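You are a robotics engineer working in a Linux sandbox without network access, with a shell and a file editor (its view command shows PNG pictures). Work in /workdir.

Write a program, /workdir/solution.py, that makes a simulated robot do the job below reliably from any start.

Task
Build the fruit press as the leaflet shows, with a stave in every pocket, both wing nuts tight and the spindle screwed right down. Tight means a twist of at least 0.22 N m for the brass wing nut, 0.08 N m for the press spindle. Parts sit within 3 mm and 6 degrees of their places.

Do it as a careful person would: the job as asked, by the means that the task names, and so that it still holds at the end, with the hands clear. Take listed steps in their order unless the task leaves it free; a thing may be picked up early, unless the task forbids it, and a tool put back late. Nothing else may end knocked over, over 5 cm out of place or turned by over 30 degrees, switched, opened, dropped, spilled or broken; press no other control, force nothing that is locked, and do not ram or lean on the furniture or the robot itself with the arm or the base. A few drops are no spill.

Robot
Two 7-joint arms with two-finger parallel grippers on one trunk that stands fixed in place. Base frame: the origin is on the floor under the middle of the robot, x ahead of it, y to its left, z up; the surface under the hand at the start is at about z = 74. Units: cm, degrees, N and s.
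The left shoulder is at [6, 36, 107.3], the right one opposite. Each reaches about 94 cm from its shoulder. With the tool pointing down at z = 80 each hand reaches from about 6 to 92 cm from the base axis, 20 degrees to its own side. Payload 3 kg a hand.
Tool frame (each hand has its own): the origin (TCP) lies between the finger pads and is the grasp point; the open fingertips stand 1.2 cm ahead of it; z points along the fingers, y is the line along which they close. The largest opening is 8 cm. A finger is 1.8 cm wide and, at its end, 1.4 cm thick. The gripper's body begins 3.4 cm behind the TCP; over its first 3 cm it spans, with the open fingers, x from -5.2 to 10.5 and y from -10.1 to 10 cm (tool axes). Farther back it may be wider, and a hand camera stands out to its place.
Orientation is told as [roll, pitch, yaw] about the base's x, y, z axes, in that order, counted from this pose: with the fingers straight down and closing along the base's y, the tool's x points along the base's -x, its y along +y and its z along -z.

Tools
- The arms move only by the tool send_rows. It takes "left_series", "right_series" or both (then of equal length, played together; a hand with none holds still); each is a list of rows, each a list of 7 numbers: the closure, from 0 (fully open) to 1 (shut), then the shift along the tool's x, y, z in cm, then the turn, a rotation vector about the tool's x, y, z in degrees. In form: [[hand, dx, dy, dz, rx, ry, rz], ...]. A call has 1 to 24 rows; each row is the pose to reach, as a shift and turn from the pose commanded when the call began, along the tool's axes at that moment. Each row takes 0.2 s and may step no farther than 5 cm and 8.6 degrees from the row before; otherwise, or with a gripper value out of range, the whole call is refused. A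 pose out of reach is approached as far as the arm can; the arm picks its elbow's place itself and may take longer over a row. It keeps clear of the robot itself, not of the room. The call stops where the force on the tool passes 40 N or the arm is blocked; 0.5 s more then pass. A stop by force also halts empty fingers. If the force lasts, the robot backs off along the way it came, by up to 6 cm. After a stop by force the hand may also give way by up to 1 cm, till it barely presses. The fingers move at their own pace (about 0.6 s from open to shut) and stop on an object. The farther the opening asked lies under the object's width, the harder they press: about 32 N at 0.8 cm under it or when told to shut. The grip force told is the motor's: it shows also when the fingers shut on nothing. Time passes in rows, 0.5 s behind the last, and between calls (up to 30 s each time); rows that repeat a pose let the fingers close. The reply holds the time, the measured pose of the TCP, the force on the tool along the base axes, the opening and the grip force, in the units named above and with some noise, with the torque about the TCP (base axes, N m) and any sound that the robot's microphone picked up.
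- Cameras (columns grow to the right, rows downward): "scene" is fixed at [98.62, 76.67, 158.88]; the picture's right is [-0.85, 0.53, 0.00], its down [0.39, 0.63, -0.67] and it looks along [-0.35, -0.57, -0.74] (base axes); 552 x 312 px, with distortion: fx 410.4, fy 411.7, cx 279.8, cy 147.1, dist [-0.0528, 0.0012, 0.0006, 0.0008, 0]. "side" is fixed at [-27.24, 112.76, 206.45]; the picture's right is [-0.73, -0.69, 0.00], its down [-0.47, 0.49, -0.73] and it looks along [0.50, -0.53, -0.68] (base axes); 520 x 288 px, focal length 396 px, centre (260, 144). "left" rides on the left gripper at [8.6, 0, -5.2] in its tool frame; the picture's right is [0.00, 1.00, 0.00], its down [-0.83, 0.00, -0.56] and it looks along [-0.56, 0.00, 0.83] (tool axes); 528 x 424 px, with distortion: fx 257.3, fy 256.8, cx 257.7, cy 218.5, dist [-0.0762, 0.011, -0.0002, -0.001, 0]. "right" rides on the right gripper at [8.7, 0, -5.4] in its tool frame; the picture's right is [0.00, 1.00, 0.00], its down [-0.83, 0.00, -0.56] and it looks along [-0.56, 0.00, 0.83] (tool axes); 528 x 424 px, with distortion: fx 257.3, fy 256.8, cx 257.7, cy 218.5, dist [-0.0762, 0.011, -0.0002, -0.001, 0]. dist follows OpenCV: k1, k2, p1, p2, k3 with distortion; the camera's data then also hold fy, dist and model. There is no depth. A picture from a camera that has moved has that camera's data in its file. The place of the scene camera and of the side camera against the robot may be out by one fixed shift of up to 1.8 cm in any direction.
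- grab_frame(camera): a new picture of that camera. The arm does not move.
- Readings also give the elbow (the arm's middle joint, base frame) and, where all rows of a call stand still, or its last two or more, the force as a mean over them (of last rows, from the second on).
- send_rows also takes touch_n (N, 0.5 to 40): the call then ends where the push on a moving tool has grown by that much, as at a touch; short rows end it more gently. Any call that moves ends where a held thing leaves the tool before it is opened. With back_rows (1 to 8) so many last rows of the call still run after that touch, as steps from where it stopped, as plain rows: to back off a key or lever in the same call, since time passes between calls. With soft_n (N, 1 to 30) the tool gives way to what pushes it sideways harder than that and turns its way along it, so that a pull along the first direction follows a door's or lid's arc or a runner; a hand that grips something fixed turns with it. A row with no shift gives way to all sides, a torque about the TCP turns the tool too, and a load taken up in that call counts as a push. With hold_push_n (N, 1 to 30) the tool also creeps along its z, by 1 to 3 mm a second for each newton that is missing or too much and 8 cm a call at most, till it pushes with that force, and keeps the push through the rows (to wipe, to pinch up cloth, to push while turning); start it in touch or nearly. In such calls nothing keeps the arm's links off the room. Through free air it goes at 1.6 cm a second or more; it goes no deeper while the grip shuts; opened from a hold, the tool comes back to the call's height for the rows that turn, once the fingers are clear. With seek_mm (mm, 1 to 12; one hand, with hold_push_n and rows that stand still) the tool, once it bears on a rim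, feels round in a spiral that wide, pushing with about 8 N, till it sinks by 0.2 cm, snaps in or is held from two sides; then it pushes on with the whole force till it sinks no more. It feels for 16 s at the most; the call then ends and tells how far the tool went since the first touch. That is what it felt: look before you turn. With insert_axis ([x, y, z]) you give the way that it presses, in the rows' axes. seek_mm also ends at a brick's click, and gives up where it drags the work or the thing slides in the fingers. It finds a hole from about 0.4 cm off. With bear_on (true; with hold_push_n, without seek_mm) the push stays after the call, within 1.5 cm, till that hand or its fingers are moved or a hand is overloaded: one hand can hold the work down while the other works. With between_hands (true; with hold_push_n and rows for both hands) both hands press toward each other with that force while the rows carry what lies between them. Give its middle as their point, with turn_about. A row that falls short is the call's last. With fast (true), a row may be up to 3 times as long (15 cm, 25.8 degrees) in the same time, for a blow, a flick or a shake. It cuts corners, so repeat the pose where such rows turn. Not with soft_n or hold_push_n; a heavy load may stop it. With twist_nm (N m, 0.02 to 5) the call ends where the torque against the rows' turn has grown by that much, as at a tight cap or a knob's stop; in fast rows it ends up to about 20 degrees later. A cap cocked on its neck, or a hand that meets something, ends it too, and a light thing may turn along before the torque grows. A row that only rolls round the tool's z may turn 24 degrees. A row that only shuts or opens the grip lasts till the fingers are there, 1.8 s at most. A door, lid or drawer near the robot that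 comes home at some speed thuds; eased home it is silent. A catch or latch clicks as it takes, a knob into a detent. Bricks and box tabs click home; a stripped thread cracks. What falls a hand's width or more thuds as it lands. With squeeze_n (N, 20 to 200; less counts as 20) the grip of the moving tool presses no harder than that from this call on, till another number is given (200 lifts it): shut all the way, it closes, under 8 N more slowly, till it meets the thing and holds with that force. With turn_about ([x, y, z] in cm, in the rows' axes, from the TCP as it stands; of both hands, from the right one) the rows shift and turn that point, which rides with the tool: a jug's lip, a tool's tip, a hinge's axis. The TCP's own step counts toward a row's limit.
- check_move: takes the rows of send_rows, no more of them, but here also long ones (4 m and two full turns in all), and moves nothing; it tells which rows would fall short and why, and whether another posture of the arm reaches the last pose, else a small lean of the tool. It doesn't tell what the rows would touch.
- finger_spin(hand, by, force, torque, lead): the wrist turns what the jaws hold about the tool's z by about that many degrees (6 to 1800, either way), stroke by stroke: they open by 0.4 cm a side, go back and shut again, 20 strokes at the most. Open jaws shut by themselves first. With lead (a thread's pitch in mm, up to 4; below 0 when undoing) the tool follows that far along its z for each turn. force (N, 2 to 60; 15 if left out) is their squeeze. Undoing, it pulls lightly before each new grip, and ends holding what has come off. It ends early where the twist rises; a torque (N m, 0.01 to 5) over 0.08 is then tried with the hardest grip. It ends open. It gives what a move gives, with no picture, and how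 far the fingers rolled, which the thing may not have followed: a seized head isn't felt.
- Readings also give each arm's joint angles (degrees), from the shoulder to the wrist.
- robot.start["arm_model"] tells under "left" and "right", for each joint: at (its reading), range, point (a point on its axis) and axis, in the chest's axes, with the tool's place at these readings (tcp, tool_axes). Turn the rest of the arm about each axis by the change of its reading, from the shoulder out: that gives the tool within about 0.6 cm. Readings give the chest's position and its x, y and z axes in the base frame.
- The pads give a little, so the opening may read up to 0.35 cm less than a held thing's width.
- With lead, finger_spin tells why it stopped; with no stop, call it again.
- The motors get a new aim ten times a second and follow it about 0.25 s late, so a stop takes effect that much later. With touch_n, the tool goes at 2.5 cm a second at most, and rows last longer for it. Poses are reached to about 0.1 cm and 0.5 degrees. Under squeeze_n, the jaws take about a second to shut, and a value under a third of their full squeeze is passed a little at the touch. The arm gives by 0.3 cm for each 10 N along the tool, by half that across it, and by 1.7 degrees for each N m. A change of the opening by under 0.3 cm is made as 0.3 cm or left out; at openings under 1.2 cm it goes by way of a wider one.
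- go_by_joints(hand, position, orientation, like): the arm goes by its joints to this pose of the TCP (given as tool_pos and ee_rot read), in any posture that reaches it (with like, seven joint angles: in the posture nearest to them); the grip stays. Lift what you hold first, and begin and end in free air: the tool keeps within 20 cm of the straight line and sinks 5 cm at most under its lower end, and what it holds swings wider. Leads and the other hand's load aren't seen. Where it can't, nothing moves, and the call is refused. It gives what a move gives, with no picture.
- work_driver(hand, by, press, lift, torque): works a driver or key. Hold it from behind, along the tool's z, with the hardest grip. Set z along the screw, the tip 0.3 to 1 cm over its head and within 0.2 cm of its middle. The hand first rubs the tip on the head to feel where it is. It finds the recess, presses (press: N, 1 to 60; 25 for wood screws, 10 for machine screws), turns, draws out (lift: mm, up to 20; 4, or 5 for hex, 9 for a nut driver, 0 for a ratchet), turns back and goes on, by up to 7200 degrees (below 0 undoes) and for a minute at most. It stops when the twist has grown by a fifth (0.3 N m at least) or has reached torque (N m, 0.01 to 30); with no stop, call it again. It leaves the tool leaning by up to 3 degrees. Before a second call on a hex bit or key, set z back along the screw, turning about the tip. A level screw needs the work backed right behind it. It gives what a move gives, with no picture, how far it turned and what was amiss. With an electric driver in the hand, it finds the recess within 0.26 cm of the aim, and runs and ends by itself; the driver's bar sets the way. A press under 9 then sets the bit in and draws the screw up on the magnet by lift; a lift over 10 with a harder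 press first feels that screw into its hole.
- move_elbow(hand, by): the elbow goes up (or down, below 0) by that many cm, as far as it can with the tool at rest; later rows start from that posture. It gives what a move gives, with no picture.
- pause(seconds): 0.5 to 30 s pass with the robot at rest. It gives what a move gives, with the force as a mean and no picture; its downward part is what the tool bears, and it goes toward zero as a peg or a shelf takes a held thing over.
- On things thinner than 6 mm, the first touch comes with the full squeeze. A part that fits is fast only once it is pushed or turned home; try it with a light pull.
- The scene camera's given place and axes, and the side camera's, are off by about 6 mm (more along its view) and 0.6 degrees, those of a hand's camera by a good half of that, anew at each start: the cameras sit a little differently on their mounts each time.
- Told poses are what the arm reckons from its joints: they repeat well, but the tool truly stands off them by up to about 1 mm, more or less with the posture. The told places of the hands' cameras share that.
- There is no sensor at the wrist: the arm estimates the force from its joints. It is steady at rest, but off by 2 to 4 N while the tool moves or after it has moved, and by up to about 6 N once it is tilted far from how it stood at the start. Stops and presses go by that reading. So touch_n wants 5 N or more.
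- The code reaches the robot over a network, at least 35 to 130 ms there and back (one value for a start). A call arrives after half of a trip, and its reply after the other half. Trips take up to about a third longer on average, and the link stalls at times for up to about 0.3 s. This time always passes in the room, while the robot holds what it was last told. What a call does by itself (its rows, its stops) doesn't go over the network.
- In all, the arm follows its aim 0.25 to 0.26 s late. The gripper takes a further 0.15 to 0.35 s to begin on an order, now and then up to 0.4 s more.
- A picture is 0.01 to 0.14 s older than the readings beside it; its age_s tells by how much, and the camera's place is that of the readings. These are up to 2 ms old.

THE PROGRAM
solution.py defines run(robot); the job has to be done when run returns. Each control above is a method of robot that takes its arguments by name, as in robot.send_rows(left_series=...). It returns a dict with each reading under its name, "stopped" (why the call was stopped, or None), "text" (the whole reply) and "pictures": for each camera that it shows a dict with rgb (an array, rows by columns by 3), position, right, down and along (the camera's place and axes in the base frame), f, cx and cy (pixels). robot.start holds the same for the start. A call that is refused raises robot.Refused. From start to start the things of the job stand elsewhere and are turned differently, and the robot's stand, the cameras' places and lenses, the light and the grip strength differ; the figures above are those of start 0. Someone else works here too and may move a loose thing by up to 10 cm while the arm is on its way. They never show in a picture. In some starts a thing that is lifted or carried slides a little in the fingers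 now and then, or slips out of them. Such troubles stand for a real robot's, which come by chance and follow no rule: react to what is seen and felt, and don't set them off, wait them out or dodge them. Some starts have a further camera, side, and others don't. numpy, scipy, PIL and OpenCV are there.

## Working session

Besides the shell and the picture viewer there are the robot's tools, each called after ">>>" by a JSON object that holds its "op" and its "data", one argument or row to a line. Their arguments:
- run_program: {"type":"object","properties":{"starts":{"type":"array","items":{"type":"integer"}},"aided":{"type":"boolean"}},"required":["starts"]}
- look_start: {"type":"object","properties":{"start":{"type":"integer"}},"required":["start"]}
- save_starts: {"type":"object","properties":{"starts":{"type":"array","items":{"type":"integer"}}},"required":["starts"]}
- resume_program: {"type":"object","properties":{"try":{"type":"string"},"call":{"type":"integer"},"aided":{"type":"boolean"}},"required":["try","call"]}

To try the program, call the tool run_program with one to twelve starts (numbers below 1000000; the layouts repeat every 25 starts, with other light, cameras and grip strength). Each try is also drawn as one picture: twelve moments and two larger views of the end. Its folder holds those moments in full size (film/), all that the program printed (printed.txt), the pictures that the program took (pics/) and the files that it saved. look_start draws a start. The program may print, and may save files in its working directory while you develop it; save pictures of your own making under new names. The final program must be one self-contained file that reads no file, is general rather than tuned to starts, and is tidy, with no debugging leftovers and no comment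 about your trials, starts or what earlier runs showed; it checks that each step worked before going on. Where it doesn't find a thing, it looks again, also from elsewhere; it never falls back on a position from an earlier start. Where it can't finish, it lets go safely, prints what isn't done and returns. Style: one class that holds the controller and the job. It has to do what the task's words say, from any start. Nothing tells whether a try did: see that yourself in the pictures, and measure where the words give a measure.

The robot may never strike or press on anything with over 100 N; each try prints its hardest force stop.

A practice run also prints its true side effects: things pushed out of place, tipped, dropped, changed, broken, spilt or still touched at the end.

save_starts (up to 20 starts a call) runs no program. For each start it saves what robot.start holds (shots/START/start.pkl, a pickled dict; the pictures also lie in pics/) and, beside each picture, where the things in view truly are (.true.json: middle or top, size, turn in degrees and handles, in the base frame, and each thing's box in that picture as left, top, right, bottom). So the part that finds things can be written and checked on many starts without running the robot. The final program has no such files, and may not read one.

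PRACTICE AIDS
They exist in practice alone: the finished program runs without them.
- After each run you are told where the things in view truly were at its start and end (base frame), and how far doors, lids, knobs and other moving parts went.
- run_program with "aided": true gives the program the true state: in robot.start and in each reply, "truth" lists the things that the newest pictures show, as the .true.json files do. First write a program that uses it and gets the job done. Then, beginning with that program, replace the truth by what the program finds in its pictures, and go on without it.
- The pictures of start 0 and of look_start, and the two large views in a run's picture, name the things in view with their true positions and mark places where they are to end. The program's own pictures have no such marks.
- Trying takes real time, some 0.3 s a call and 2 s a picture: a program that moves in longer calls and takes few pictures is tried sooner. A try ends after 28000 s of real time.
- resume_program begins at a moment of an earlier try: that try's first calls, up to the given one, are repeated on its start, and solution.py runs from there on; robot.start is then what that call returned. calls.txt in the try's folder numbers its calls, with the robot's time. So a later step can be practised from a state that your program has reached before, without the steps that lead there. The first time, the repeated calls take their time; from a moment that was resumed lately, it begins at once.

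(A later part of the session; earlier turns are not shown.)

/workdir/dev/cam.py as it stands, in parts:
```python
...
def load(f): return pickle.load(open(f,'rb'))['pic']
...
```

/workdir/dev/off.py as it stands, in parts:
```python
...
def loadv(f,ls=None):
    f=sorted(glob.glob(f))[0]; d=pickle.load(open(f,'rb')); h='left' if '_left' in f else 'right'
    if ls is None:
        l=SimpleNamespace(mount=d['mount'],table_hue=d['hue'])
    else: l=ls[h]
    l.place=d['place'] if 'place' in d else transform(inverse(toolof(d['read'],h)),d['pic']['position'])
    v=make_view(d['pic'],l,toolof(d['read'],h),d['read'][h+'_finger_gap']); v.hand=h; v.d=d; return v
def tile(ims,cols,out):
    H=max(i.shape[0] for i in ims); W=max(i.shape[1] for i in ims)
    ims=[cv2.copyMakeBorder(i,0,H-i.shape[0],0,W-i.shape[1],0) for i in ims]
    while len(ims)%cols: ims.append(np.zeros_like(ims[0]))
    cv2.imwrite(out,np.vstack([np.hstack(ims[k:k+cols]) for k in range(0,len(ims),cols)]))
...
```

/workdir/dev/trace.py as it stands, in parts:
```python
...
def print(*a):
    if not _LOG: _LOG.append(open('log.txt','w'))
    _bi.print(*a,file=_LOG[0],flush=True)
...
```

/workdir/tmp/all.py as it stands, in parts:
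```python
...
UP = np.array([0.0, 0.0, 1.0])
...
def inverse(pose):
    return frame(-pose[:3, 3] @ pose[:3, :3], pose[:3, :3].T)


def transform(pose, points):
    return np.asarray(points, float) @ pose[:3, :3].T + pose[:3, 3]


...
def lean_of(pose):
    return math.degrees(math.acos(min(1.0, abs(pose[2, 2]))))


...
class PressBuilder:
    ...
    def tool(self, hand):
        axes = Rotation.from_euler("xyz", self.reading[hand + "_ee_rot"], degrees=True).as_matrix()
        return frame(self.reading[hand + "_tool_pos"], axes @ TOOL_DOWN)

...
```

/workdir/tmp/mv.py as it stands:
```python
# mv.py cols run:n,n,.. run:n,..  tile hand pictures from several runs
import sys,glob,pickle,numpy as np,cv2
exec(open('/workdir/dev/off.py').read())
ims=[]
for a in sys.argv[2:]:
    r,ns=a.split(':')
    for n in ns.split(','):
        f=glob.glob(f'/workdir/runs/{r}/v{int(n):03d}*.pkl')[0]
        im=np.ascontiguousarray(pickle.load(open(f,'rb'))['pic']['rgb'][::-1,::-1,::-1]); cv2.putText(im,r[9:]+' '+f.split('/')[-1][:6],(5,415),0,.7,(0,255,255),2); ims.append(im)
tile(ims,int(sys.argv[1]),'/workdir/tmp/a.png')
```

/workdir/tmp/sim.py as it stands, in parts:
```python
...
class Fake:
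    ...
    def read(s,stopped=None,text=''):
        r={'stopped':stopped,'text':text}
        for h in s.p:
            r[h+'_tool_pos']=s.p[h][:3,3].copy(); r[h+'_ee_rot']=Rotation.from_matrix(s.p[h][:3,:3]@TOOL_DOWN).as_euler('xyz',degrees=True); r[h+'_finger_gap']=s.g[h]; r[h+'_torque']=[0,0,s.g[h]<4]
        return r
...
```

View /workdir/tmp/a.png

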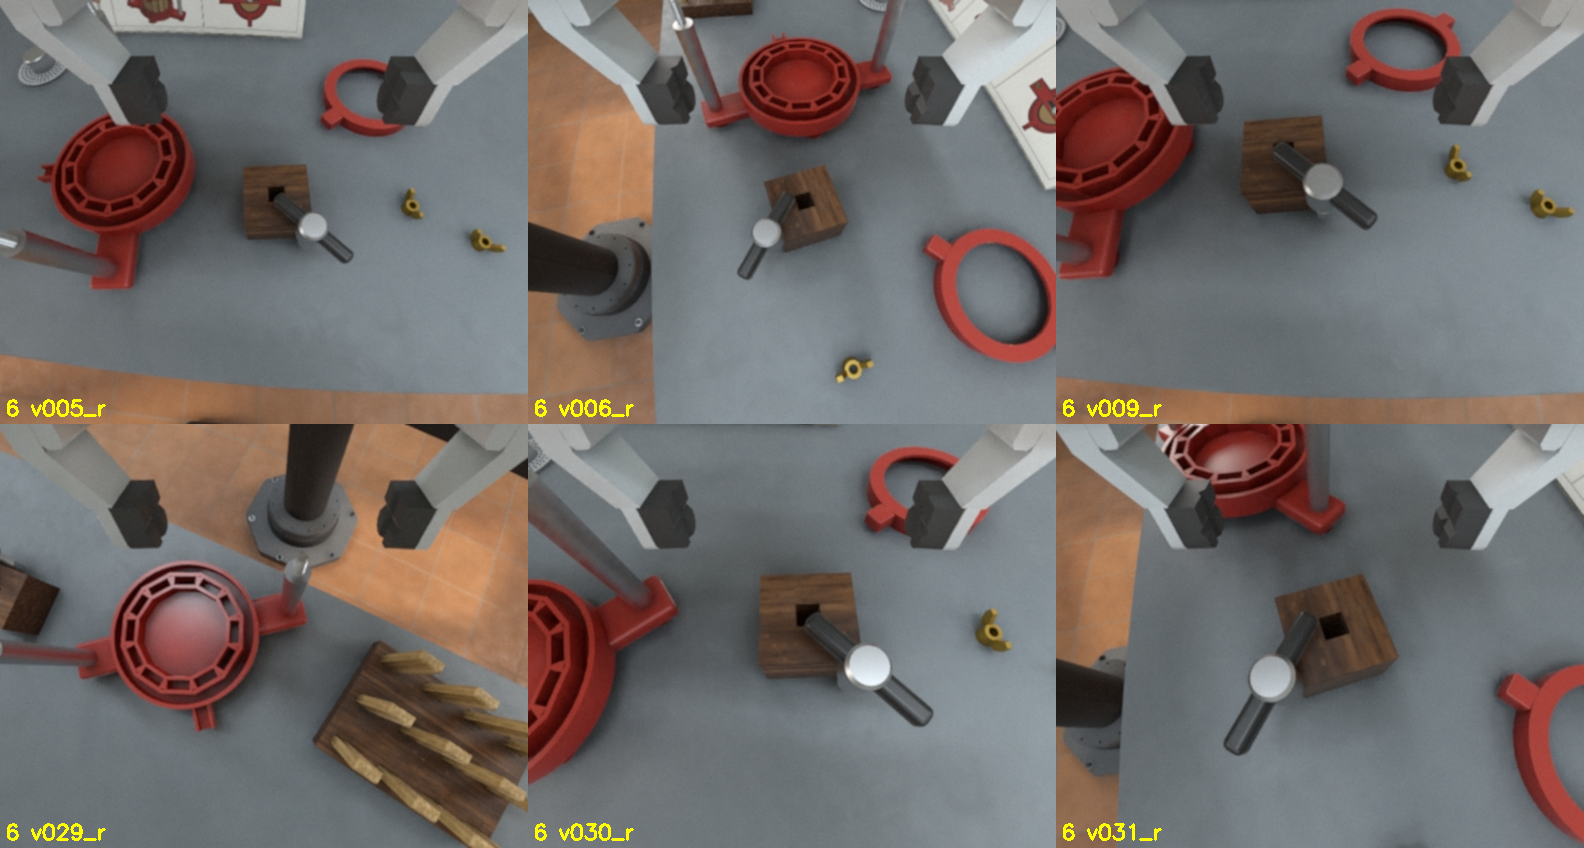

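```bash
cd /workdir; for s in 12 18; do awk '/===== fasten \(.spindle/{p=1} p' runs/037_start$s/log.txt | cut -c1-150 | head -32; done; python3 tmp/mv.py 3 037_start12:107,108,109 037_start18:114,115,116
```

```text
===== fasten ('spindle',) c 831 t 1404.2 v 105
     v106 fit share 0.65 moved [-0.01 -0.08 -0.  ] [-0.73  1.44  1.84] 
     v106 fit share 0.73 moved [-0.15 -0.1  -0.19] [ 3.17 -3.33  9.24] 
     v106 fit share 0.81 moved [-0.01 -0.11 -0.14] [-0.55 -1.41  0.07] 
     v106 fit share 0.81 moved [-0.01 -0.06 -0.1 ] [ 1.77 -1.4   0.39] 
     v106 fit share 0.65 moved [0.13 0.   0.06] [ 0.93 -1.14 -2.7 ] 
     v106 fit share 0.61 moved [-0.05  0.06 -0.06] [ 6.27 -0.5  -7.08] 
    lower left -0.01 err [ 0.03 -0.05] [-0.1  -0.23  0.13] c839 t1422.7 l [  62.8   -11.75   80.91 -165.2     0.54] F[-0.5, 1.9, 1.8] M[-0.26, -0.02, 
  took spindle cost 1.0 at [  62.78  -11.74   74.42 -165.33    0.34] c842 t1426.6 l [  62.74  -11.72   83.4  -165.7     0.54] F[-0.8, 1.5, 0.8] M[-0.2
   INJECTED DROP
Trouble: the spindle slipped out of the fingers.
     v108 fit share 0.32 moved [-0.44  0.56 -0.11] [ 0.    0.   -1.55] 
     v108 fit share 0.30 moved [-0.7   0.44 -0.49] [ 0.    0.   -9.93] 
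     v108 fit share 0.35 moved [-0.78  0.38 -0.25] [  0.     0.   -17.21] 
     v108 fit share 0.27 moved [-0.7   0.44 -0.47] [  0.     0.   -13.65] 
     v108 fit share 0.23 moved [ 0.07  0.56 -0.43] [0.   0.   2.04] 
     v108 fit share 0.34 moved [-0.64  0.39 -0.11] [0.   0.   4.75] 
     v109 fit share 0.73 moved [-0.12 -0.21  0.01] [ 0.91 -0.82 -1.69] 
     v109 fit share 0.73 moved [-0.12 -0.21  0.01] [ 0.88 -0.82 -1.7 ] 
     v109 fit share 0.70 moved [-0.12 -0.21  0.01] [ 8.92 -0.78 -1.73] 
     v109 fit share 0.70 moved [-0.12 -0.21  0.01] [ 8.92 -0.78 -1.73] 
     v109 fit share 0.69 moved [-0.11 -0.2   0.01] [16.77 -0.75 -1.83] 
     v109 fit share 0.68 moved [-0.11 -0.21  0.01] [16.75 -0.73 -1.83] 
     v110 fit share 0.66 moved [-0.06  0.11  0.  ] [-10.08   0.13  -2.12] 
     v110 fit share 0.57 moved [-0.05  0.19  0.03] [-11.92  -0.56  -2.12] 
     v110 fit share 0.67 moved [-0.06  0.11  0.  ] [-1.44 -0.06 -2.07] 
     v110 fit share 0.57 moved [-0.04  0.2   0.04] [-3.43 -0.91 -2.  ] 
     v110 fit share 0.66 moved [-0.06  0.13  0.  ] [ 7.1  -0.42 -2.08] 
     v110 fit share 0.57 moved [-0.04  0.23  0.04] [ 4.83 -1.3  -1.87] 
    lower left 1.31 err [0.1  0.08] [ 0.07 -0.41  0.06] c861 t1461.4 r [58.86 -2.22 76.93 86.3   0.41] F[-0.7, -0.5, 2.9] M[0.0, -0.08, 0.05] gap 2.59
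Trouble: the hand met something above the spindle.
     v111 fit share 0.69 moved [0.04 0.02 0.01] [-9.74  0.27 -0.21] 
===== fasten ('spindle',) c 817 t 1346.0 v 112
     v113 fit share 0.77 moved [-0.03 -0.03  0.06] [-1.38 -0.08  7.2 ] 
     v113 fit share 0.88 moved [-0.03 -0.07  0.04] [-2.24  0.14  8.27] 
     v113 fit share 0.86 moved [-0.03 -0.07  0.04] [-2.27  0.6  -0.69] 
     v113 fit share 0.91 moved [-0.03 -0.06  0.04] [-2.22  0.63 -0.61] 
     v113 fit share 0.49 moved [-0.05 -0.09  0.1 ] [-3.31  0.23 -3.25] 
     v113 fit share 0.86 moved [-0.03 -0.07  0.04] [-2.34  1.07 -9.68] 
    lower left -0.02 err [0.02 0.02] [ 0.04  0.2  -0.08] c823 t1355.7 r [ 63.21 -26.72  81.04 -17.54   2.19] F[0.8, 2.1, 3.4] M[-0.2, 0.23, 0.2] gap 4
  took spindle cost 0.1 at [  63.11  -26.52   74.57 -197.46    2.08] c826 t1359.5 r [ 63.21 -26.76  83.56 -17.53   1.8 ] F[0.8, 1.2, -2.0] M[-0.12, 0.
   INJECTED DROP
Trouble: the spindle slipped out of the fingers.
     v115 fit share 0.23 moved [ 0.37 -0.06 -0.03] [ 0.    0.   -4.79] 
     v115 fit share 0.26 moved [0.1  0.17 0.37] [0.   0.   5.86] 
     v115 fit share 0.32 moved [ 0.08 -0.13 -0.05] [ 0.    0.   -6.09] 
     v115 fit share 0.37 moved [-0.13 -0.26  0.39] [ 0.    0.   -1.43] 
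     v115 fit share 0.35 moved [ 0.29 -0.17  0.09] [0.   0.   5.03] 
     v115 fit share 0.28 moved [ 0.33 -0.13 -0.01] [ 0.    0.   -3.79] 
     v116 fit share 0.26 moved [ 0.06 -0.12 -0.  ] [ 3.96  5.38 -2.29] 
     v116 fit share 0.31 moved [ 0.25  0.03 -0.01] [13.69 18.01  1.32] 
     v116 fit share 0.26 moved [ 0.07 -0.02 -0.01] [6.86 9.03 1.43] 
     v116 fit share 0.33 moved [ 0.38  0.04 -0.01] [ 9.87 13.06  0.11] 
     v116 fit share 0.26 moved [ 0.09 -0.04 -0.  ] [2.32 3.01 1.36] 
     v116 fit share 0.32 moved [ 0.39  0.04 -0.01] [4.6  6.15 0.13] 
     v117 fit share 0.17 moved [ 0.19 -0.07  0.  ] [-1.35 -4.85 -0.56] 
     v117 fit share 0.26 moved [ 0.18 -0.37 -0.  ] [-2.04 -7.93 -5.86] 
     v117 fit share 0.17 moved [0.11 0.05 0.  ] [-0.21 -0.77 -1.66] 
     v117 fit share 0.23 moved [-0.01 -0.21  0.  ] [-1.77 -6.65 -6.38] 
     v117 fit share 0.18 moved [ 0.16  0.43 -0.  ] [ 0.29  1.26 -6.67] 
     v117 fit share 0.21 moved [ 0.18 -0.4  -0.01] [ 2.56  9.27 -5.65] 
     v118 fit share 0.19 moved [-0.06  0.07 -0.  ] [ 0.37 -0.87  4.36] 
     v118 fit share 0.18 moved [ 0.    0.13 -0.01] [-2.09 -0.12  6.29] 
     v118 fit share 0.24 moved [0.06 0.4  0.01] [-0.37  0.97  4.29] 
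```

View /workdir/tmp/a.png

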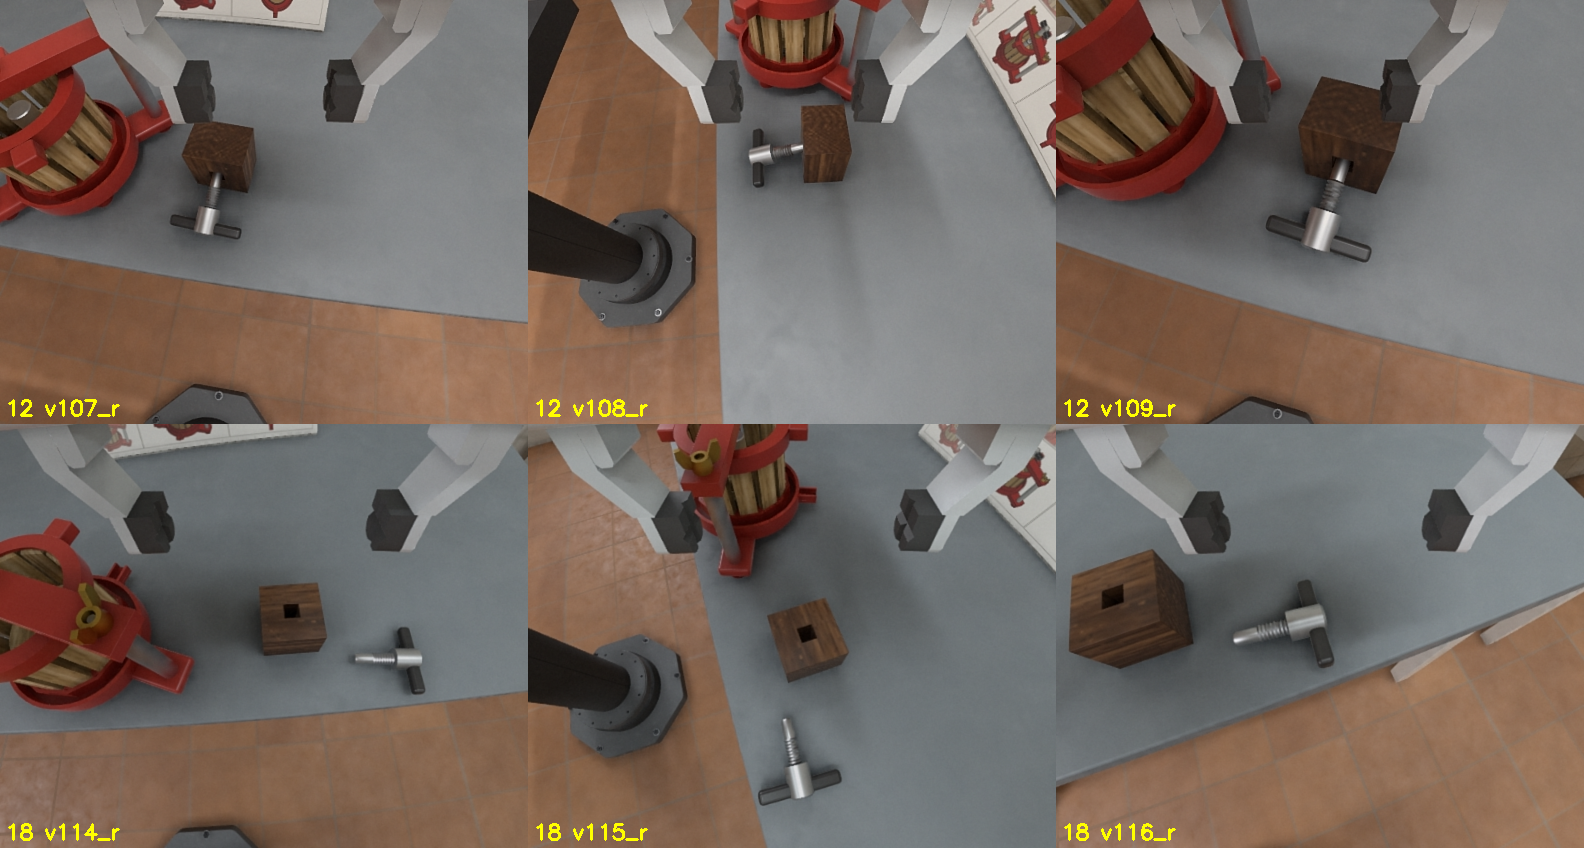

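```bash
cd /workdir; awk '/===== fit_part \(.stave 2/{p=1} p' runs/037_start6/log.txt | grep -v "fit share" | cut -c1-150 | head -24; awk '/===== fit_part \(.stave 11/{p=1} p' runs/037_start9/log.txt | grep -v "fit share" | cut -c1-150 | head -50; python3 tmp/mv.py 3 037_start6:56,57,58,80,83,86
```

```text
===== fit_part ('stave 2',) c 252 t 453.9 v 54
    lower left -0.01 err [0.02 0.01] [-0.41 -0.04 -0.36] c258 t462.9 l [ 69.74  36.5   83.19 -99.     0.41] F[0.8, 0.6, 2.8] M[-0.21, 0.13, -0.02] gap
  took stave 2 cost 3.3 at [69.72 36.49 74.5  81.36  0.  ] c261 t466.4 l [ 69.71  36.49  85.69 -98.4    0.36] F[0.6, -0.9, 0.8] M[0.06, 0.15, -0.04] g
   INJECTED DROP
Trouble: the stave 2 slipped out of the fingers.
    lower left -0.02 err [-0.05 -0.03] [-0.2   0.03 -0.16] c350 t631.4 l [ 70.46  41.82  83.18 -98.7    0.2 ] F[0.1, 2.1, 1.1] M[-0.11, 0.13, 0.02] ga
  took stave 2 cost 3.3 at [70.51 41.85 74.5  81.46  0.  ] c353 t634.9 l [ 70.52  41.82  85.66 -98.7    0.2 ] F[-0.8, 1.0, -0.5] M[0.0, -0.04, -0.04] 
    hold [-0.05  0.02  8.7 ] [  0.08   0.2  179.97]
    pan True [ 64.69   6.2   74.   -49.97   0.  ]
    lower left 0.30 err [0.03 0.03] [ 0.03 -0.23  0.11] c359 t646.3 l [ 59.49   6.74  85.7  -94.9    0.1 ] F[0.4, 1.5, 6.3] M[-0.34, 0.22, 0.0] gap 0.
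== STATE fit_partstave2 after call 361
The stave 2 is in place.
===== fit_part ('stave 3',) c 361 t 649.5 v 79
    lower left -0.05 err [-0.02  0.04] [-0.11 -0.08  0.11] c367 t657.8 l [ 63.11  26.56  83.15 -98.5    0.14] F[1.9, 0.1, 0.5] M[-0.17, 0.35, -0.05] g
Trouble: the fingers missed the stave 3.
    lower left 0.03 err [0.04 0.02] [ 0.08 -0.11 -0.31] c464 t838.1 l [ 62.94  26.57  83.23 -99.5    0.14] F[0.4, 2.5, 0.8] M[-0.33, 0.29, 0.01] gap 3
Trouble: the fingers missed the stave 3.
    lower left 0.03 err [0.08 0.01] [-0.02 -0.1  -0.24] c561 t1016.1 l [ 62.86  26.56  83.23 -99.7    0.1 ] F[-0.5, 1.0, -0.4] M[-0.13, -0.06, -0.01] 
Trouble: the fingers missed the stave 3.
    lower left 0.03 err [ 0.05 -0.02] [ 0.    0.   -0.01] c658 t1194.5 l [ 62.68  26.58  83.23 -99.9    0.  ] F[1.7, 0.7, 1.4] M[0.04, 0.43, -0.02] ga
Trouble: the fingers missed the stave 3.
    lower left 0.03 err [-0.02 -0.05] [0.04 0.2  0.27] c825 t1503.8 l [  62.47   26.55   83.23 -100.      0.2 ] F[0.5, 0.7, 0.3] M[-0.06, 0.11, -0.04]
Trouble: the fingers missed the stave 3.
    lower left 0.00 err [-0.01  0.01] [-0.02 -0.1   0.08] c924 t1684.5 l [  62.34   26.63   83.2  -100.5     0.1 ] F[0.9, 1.6, 1.7] M[-0.28, 0.11, 0.0
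===== fit_part ('stave 11',) c 442 t 672.5 v 78
    lower left -0.06 err [-0.01  0.03] [ 0.    0.3  -0.01] c457 t697.1 l [ 64.51  18.94  75.28 -90.6    0.3 ] F[-0.4, 0.2, -0.6] M[-0.16, -0.08, -0.06
  took stave 11 cost 0.0 at [  64.51   17.41   74.45 -225.59   90.  ] c460 t700.3 l [ 64.47  18.93  77.86 -90.5    0.36] F[-0.3, 0.3, -1.4] M[0.04, -0
    lower left 0.82 err [-0.    0.02] [-0.   -0.1  -0.14] c462 t705.2 l [ 77.36  17.86  75.33 -90.6    0.2 ] F[1.3, 1.5, -0.5] M[-0.3, 0.07, -0.09] ga
    lower left -0.05 err [ 0.03 -0.02] [-0.1  -0.08 -0.13] c471 t721.1 l [77.47 24.23 75.59 89.16 40.1 ] F[-1.0, 0.3, -1.1] M[-0.2, 0.05, 0.04] gap 3.
  took stave 11 cost 0.7 at [  77.34   16.35   74.45 -225.71   90.  ] c474 t724.3 l [77.42 24.18 78.07 89.16 40.  ] F[-1.5, 1.0, -1.4] M[-0.13, -0.28,
    hold [5.29 0.03 5.91] [-39.88  39.73 -83.32]
    lower left 2.35 err [-0.01  0.  ] [-0.33 -0.    0.4 ] c485 t742.2 l [  62.14   25.57   84.98 -180.47   51.  ] F[1.5, -1.2, -1.7] M[0.09, 0.33, -0.
    hold [5.81 0.05 6.34] [-40.04  39.63 -83.27]
    lower left 1.64 err [-0.02  0.  ] [ 0.01 -0.05  0.17] c492 t749.9 l [  62.26   25.53   84.94 -180.39   51.  ] F[-1.0, 0.7, -1.6] M[-0.13, 0.17, 0.
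    hold [5.32 0.04 5.8 ] [-40.86  40.69 -82.98]
    lower left 2.38 err [-0.03 -0.  ] [ 0.39  0.03 -0.33] c500 t757.4 l [  62.22   25.39   84.93 -181.01   52.31] F[-0.2, 0.2, -2.4] M[0.06, 0.28, 0.0
    hold [5.76 0.04 6.43] [-40.06  39.89 -83.19]
    lower left 1.63 err [-0.01  0.  ] [-0.19 -0.13  0.02] c507 t764.9 l [  62.38   25.7    84.94 -180.6    51.1 ] F[1.5, 0.4, -2.9] M[0.02, 0.36, 0.25
    hold [5.34 0.05 5.78] [-43.07  42.63 -81.92]
    lower left 2.37 err [-0.01 -0.03] [-0.05 -0.01  0.15] c514 t771.9 l [  62.79   25.49   84.86 -180.27   55.  ] F[-0.1, 0.4, -2.8] M[0.01, 0.45, -0.
    hold [5.94 0.04 6.22] [-42.12  41.87 -82.2 ]
    lower left 1.63 err [ 0.03 -0.  ] [-0.12 -0.2  -0.34] c522 t780.2 l [  62.39   25.54   84.89 -180.72   53.7 ] F[0.3, 0.8, -1.0] M[0.04, 0.26, 0.06
    hold [5.99 0.04 6.48] [-41.46  41.09 -82.17]
    lower left 1.43 err [0.02 0.01] [ 0.06  0.1  -0.11] c532 t790.1 l [  62.7    25.37   84.91 -180.2    53.11] F[0.8, -0.2, -1.8] M[-0.02, 0.4, -0.12
    hold [5.94 0.05 6.45] [-41.08  40.85 -82.3 ]
    lower left 1.49 err [0.02 0.05] [-0.08  0.11  0.02] c539 t798.0 l [  62.38   25.73   84.92 -180.08   52.7 ] F[-0.3, 0.3, -2.1] M[-0.19, 0.23, 0.09
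    hold [5.86 0.03 6.18] [-42.2   42.21 -81.89]
    lower left 1.72 err [0.04 0.  ] [0.15 0.   0.03] c547 t806.5 l [  62.49   25.39   84.88 -179.95   54.2 ] F[-0.4, -0.7, -1.7] M[0.04, 0.13, -0.02] 
    hold [5.31 0.03 5.82] [-40.58  40.54 -82.42]
    lower left 2.36 err [0.01 0.04] [-0.05  0.03  0.18] c555 t814.0 l [  62.51   25.73   84.93 -179.89   52.1 ] F[-1.0, -0.6, -1.4] M[-0.03, 0.16, 0.0
    hold [5.74 0.05 6.07] [-42.41  42.38 -81.6 ]
    lower left 1.88 err [ 0.01 -0.04] [-0.09  0.22  0.04] c562 t821.2 l [  62.57   25.2    84.88 -179.89   54.7 ] F[1.5, -1.0, -0.3] M[-0.04, 0.28, 0.
    hold [5.33 0.04 5.74] [-41.15  41.18 -82.16]
    lower left 2.42 err [ 0.01 -0.03] [ 0.14 -0.06  0.29] c569 t828.2 l [  62.31   25.82   84.93 -179.84   52.8 ] F[0.7, -0.6, -3.2] M[-0.18, 0.45, 0.
    hold [5.95 0.03 6.32] [-40.38  40.43 -82.73]
    lower left 1.54 err [ 0.03 -0.02] [ 0.36 -0.14 -0.06] c577 t836.5 l [  62.53   25.53   84.93 -180.31   51.71] F[-0.4, -0.1, -0.3] M[-0.14, 0.22, 0
    hold [5.66 0.02 6.12] [-41.34  41.38 -82.35]
    lower left 1.91 err [-0.05 -0.  ] [-0.05  0.22  0.18] c587 t845.9 l [  62.12   25.58   84.91 -180.04   53.3 ] F[-0.8, 0.2, -0.7] M[0.19, 0.08, 0.1
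Trouble: the stave 11 does not go into the rack.
    hold [5.75 0.03 6.25] [-40.88  40.99 -82.5 ]
    lower left 0.88 err [-0.    0.02] [ 0.12 -0.33 -0.06] c594 t854.2 l [  57.42   25.64   84.05 -180.5    52.2 ] F[-0.8, -0.6, -2.2] M[-0.04, 0.23, 0
    lower left -0.04 err [0.02 0.04] [ 0.    0.1  -0.15] c610 t879.8 l [ 60.8   25.62  83.16 -91.1    0.1 ] F[0.2, 2.3, -0.2] M[-0.19, -0.02, 0.16] ga
Trouble: the fingers missed the stave 11.
    lower left 0.02 err [ 0.04 -0.  ] [0.   0.2  0.03] c626 t901.4 l [ 60.78  25.6   83.22 -90.9    0.2 ] F[0.1, 1.5, -0.2] M[-0.18, 0.03, 0.05] gap 3
Trouble: the fingers missed the stave 11.
    lower left 0.04 err [ 0.05 -0.01] [ 0.18 -0.42  0.11] c670 t975.0 l [55.13 25.62 77.98 -6.79 39.6 ] F[-0.1, -1.5, -2.0] M[0.04, 0.22, -0.09] gap 3
  took stave 11 cost 1.9 at [  56.17   25.5    76.75 -141.9    90.  ] c673 t978.2 l [55.09 25.61 80.45 -6.77 40.2 ] F[-0.6, -0.3, -3.2] M[0.05, 0.14, 
    hold [-1.83 -0.02  0.49] [-95.71 -96.32  47.74]
    lower left 2.37 err [0.   0.03] [0.04 0.05 0.03] c681 t991.3 l [  62.46   25.56   85.02 -180.79   52.51] F[0.3, 0.2, -1.5] M[-0.12, 0.28, -0.04] g
    hold [-1.33  0.03  0.8 ] [-96.77 -96.65  46.79]
    lower left 1.77 err [ 0.01 -0.  ] [-0.    0.15 -0.  ] c688 t998.5 l [  62.47   25.56   85.03 -180.91   51.5 ] F[2.3, 1.0, -0.7] M[0.09, 0.25, 0.12
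    hold [-1.95 -0.02  0.73] [-94.85 -95.35  48.89]
    lower left 2.33 err [ 0.02 -0.01] [ 0.15  0.14 -0.11] c696 t1006.2 l [  62.71   25.65   84.98 -180.93   54.01] F[-2.3, -1.3, -0.4] M[0.21, 0.0, 0.
    hold [-1.34 -0.    1.05] [-95.24 -95.57  48.36]
```

View /workdir/tmp/a.png

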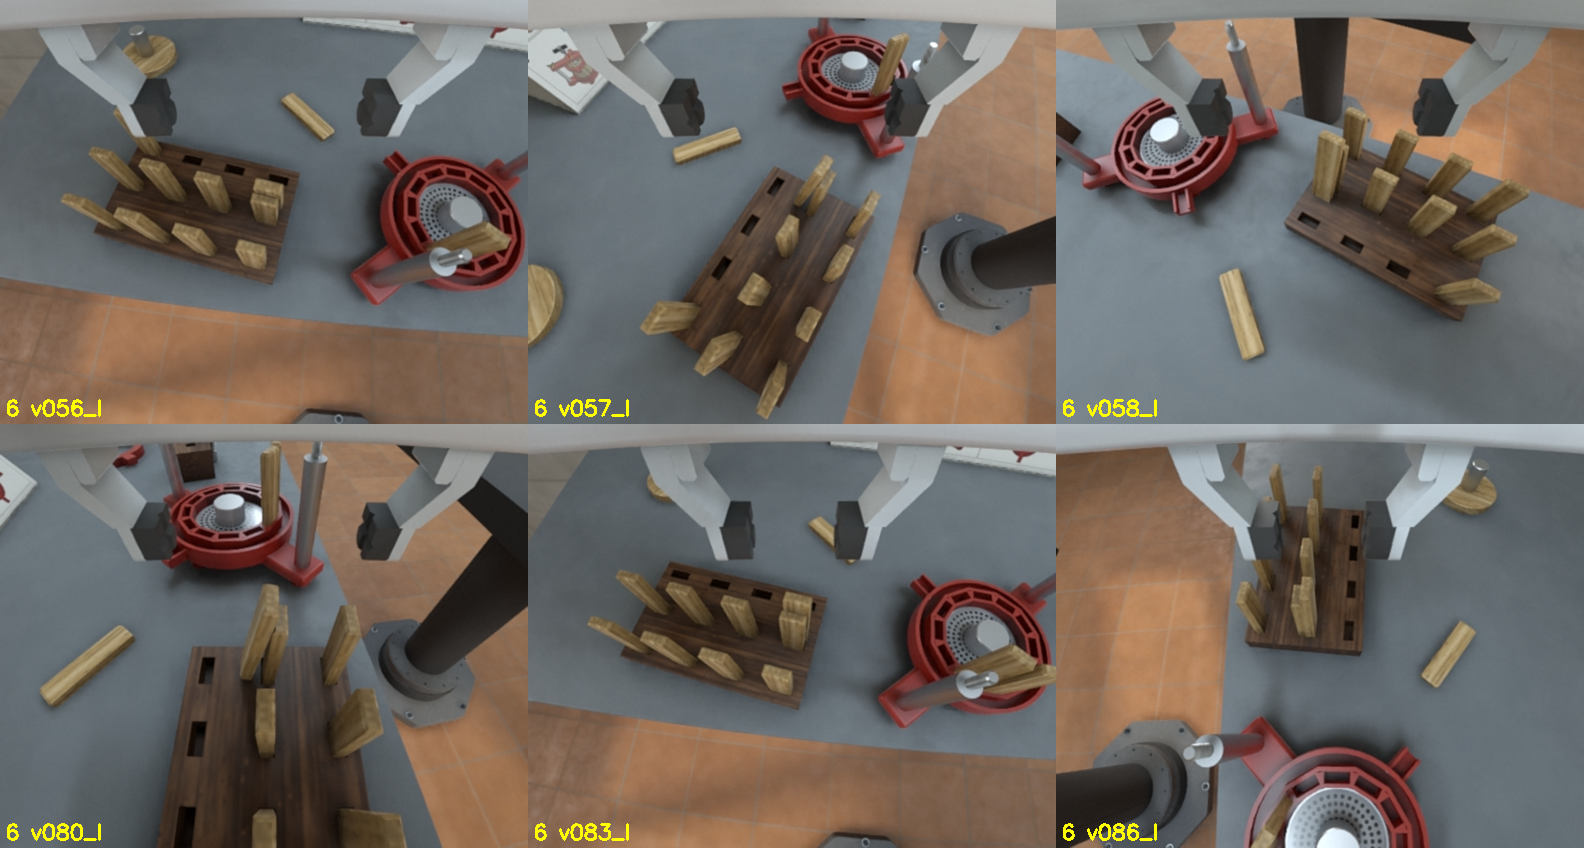

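```bash
cd /workdir; cat > tmp/u4.py <<'E'
exec(open('/workdir/dev/off.py').read())
ims=[]
for r in (7,9,10,11,12,18):
  last=None
  for f in sorted(glob.glob(f'runs/037_start{r}/v*.pkl')):
    d=pickle.load(open(f,'rb')); L=d['load']
    if L and 'stave' in L.name and not L.grasp.fits:
        v=loadv(f); nominal=inverse(L.grasp.tool)
        mid=transform(v.tool@nominal,UP*4.5)
        T=min([t for t in d['truth'] if 'stave' in t['name']],key=lambda t:np.linalg.norm(np.array(t['centre'])-mid))
        key=id(0),round(L.grasp.tool[0,3],3),round(L.grasp.tool[2,3],3)
        print(r,f[-14:-9],'w',L.grasp.width,'tool lean',round(lean_of(v.tool)),'nom-true',mid-T['centre'],'cur-true',transform(v.tool@L.hold,UP*4.5)-T['centre'],'lean nom/cur/true',round(lean_of(v.tool@nominal),1),round(lean_of(v.tool@L.hold),1),T['tilt'],T['foot_top_z']) if key!=last or r==9 and len(ims)<2 else None
        if key!=last and len(ims)<6: ims.append(cv2.resize(v.rgb[::-1,::-1,::-1].astype(np.uint8),None,fx=1,fy=1))
        last=key
tile(ims,3,'tmp/a.png')
E
python3 tmp/u4.py
```

```text
7 /v097 w 2.2 tool lean 50 nom-true [-0.019  0.109  0.04 ] cur-true [-0.039  0.119  0.061] lean nom/cur/true 0.0 0.0 1 [79.2, 88.2]
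7 /v106 w 2.2 tool lean 35 nom-true [-0.12   0.061  0.004] cur-true [-0.078  0.025  0.032] lean nom/cur/true 0.3 0.2 0 [79.3, 88.3]
9 /v084 w 2.2 tool lean 50 nom-true [-0.06   0.069 -0.046] cur-true [-0.038  0.059 -0.045] lean nom/cur/true 0.2 0.3 0 [79.3, 88.3]
9 /v116 w 2.2 tool lean 51 nom-true [0.073 0.006 0.011] cur-true [ 0.044 -0.007 -0.039] lean nom/cur/true 0.6 0.2 180 [79.3, 88.3]
10 /v087 w 2.2 tool lean 50 nom-true [0.125 0.001 0.072] cur-true [ 0.114 -0.006  0.031] lean nom/cur/true 0.4 0.4 180 [79.3, 88.3]
11 /v089 w 0.9 tool lean 35 nom-true [ 0.063  0.231 -0.08 ] cur-true [ 0.058  0.241 -0.061] lean nom/cur/true 0.3 0.4 180 [79.4, 88.4]
12 /v083 w 2.2 tool lean 35 nom-true [0.021 0.018 0.066] cur-true [0.017 0.041 0.087] lean nom/cur/true 0.3 0.3 180 [79.2, 88.2]
18 /v081 w 2.2 tool lean 50 nom-true [ 0.021 -0.042  0.088] cur-true [ 0.005 -0.021  0.083] lean nom/cur/true 0.5 0.2 180 [79.2, 88.2]
```

View /workdir/tmp/a.png

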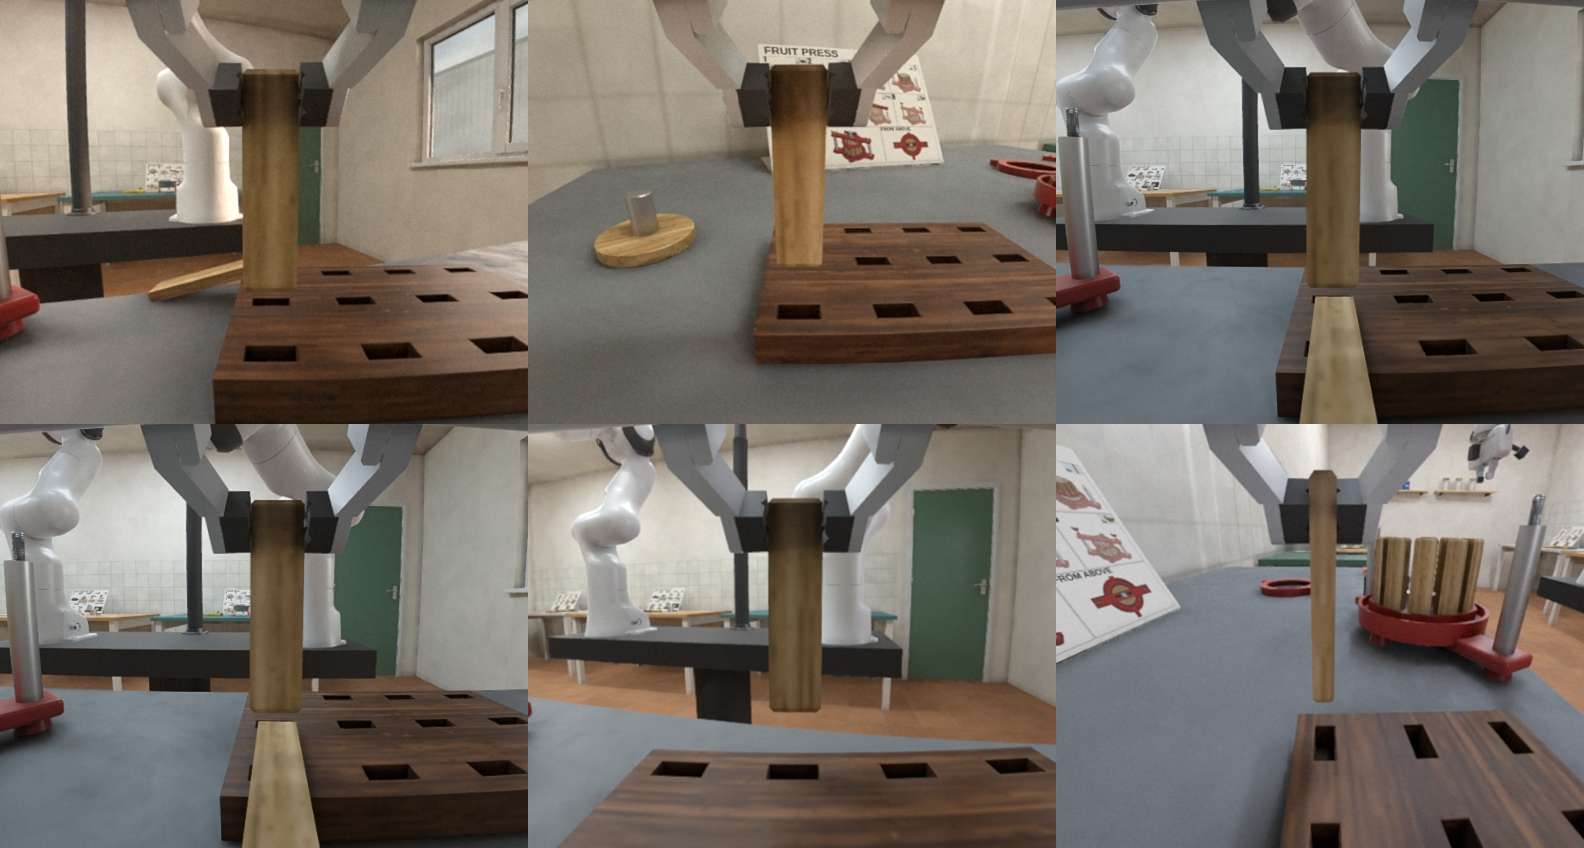

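```bash
cd /workdir; grep -H "Trouble" runs/03[467]_start*/log.txt | grep -v -E "slipped|can't be reached|has to be found|does not go|stave 3|pushed the hand" | sed 's/runs.//;s/.log.txt:Trouble//' | uniq -c; echo; for f in runs/03[467]_start*/log.txt; do grep -B3 "slipped" $f | awk -v f=$f '/INJECTED/{inj=1} /slipped/{if(!inj) print substr(f,6,11), p2, "|", p1, "|", $0; inj=0} {p2=p1; p1=substr($0,1,62)}'; done | cut -c1-200
```

```text
      1 034_start1: the stave 1 is not seen in the fingers.
      1 034_start1: the first nut is not where it was seen.
      6 034_start11: the hand met something above the drain.
     10 034_start5: the second nut is nowhere to be seen.
      1 034_start7: the pan is not where it was seen.
      1 034_start9: the hoop is not where it was seen.
      1 036_start15: the spindle is not seen in the fingers.
      9 036_start18: the hand met something above the spindle.
      1 036_start19: the fingers missed the plate.
      1 036_start20: the hand met something above the spindle.
      1 036_start21: the fingers missed the spindle.
      1 036_start21: the beam is not where it was seen.
      1 036_start21: the pan is not where it was seen.
      1 037_start1: the fingers missed the spindle.
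      8 037_start12: the hand met something above the spindle.
      2 037_start9: the fingers missed the stave 11.

034_start5/   took second nut cost 2.0 at [ 52.26 -28.87  74.    80.41   0 |       !! 510 send_rows ['heard: thud', 'stopped in row 5 (righ | Trouble: the second nut slipped out of the fingers.
034_start5/     roll 250 -> -109 c536 t865.7 r [ 40.03   9.47  90.74 -11.2 |       !! 539 send_rows ['stopped in row 4 (right hand): the he | Trouble: the second nut slipped out of the fingers.
034_start6/     lower left 0.00 err [ 0.01 -0.  ] [ 0.08 -0.11 -0.03] c233 |       !! 236 send_rows ['stopped in row 4 (left hand): the hel | Trouble: the stave 4 slipped out of the fingers.
034_start7/   took drain cost 1.8 at [81.28 40.01 74.    0.    0.  ] c196  |       !! 197 send_rows ['stopped in row 5 (left hand): the hel | Trouble: the drain slipped out of the fingers.
034_start7/     lower left 0.00 err [ 0.05 -0.09] [ 0.14 -0.   -0.  ] c211 |       !! 214 send_rows ['stopped in row 4 (left hand): the hel | Trouble: the drain slipped out of the fingers.
034_start7/     lower left 0.01 err [-0.   -0.02] [ 0.16  0.16 -0.07] c245 |       !! 248 send_rows ['stopped in row 4 (left hand): the hel | Trouble: the stave 1 slipped out of the fingers.
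036_start15     roll 250 -> -110 c476 t763.8 r [ 55.5   13.87  90.81 -20.4 |       !! 479 send_rows ['stopped in row 4 (right hand): the he | Trouble: the first nut slipped out of the fingers.
036_start15     roll 250 -> -112 c571 t947.0 r [ 72.13  -0.54  90.83 -38.7 |       !! 574 send_rows ['stopped in row 3 (right hand): the he | Trouble: the second nut slipped out of the fingers.
036_start16   took hoop cost 2.1 at [ 79.5  -32.95  74.    11.05   0.  ] c |       !! 359 send_rows ['stopped in row 4 (right hand): the he | Trouble: the hoop slipped out of the fingers.
036_start19   took spindle cost 2.6 at [ 66.85 -10.03  75.2  -71.51  90.   |       !! 147 send_rows ['stopped in row 4 (right hand): the he | Trouble: the spindle slipped out of the fingers.
036_start24   took hoop cost 2.3 at [ 86.81 -20.68  74.     3.32   0.  ] c |       !! 393 send_rows ['stopped in row 3 (right hand): the he | Trouble: the hoop slipped out of the fingers.
037_start18     roll 250 -> -111 c655 t1037.3 r [ 58.46 -13.76  90.71 -43. |       !! 658 send_rows ['stopped in row 4 (right hand): the he | Trouble: the first nut slipped out of the fingers.
037_start4/   took hoop cost 2.0 at [ 73.14 -25.29  74.    -0.49   0.  ] c |       !! 495 send_rows ['stopped in row 1 (right hand): the he | Trouble: the hoop slipped out of the fingers.
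037_start7/     lower left -0.05 err [0.03 0.04] [-0.03 -0.25  0.11] c480  |       !! 483 send_rows ['stopped in row 4 (left hand): the hel | Trouble: the stave 11 slipped out of the fingers.
037_start7/   took first nut cost 3.2 at [  68.61  -21.47   74.   -233.48  |       !! 737 send_rows ['stopped in row 4 (right hand): the he | Trouble: the first nut slipped out of the fingers.
037_start7/   took first nut cost 5.7 at [  65.8   -17.27   74.92 -224.36  |       !! 757 send_rows ['stopped in row 1 (right hand): the he | Trouble: the first nut slipped out of the fingers.
```

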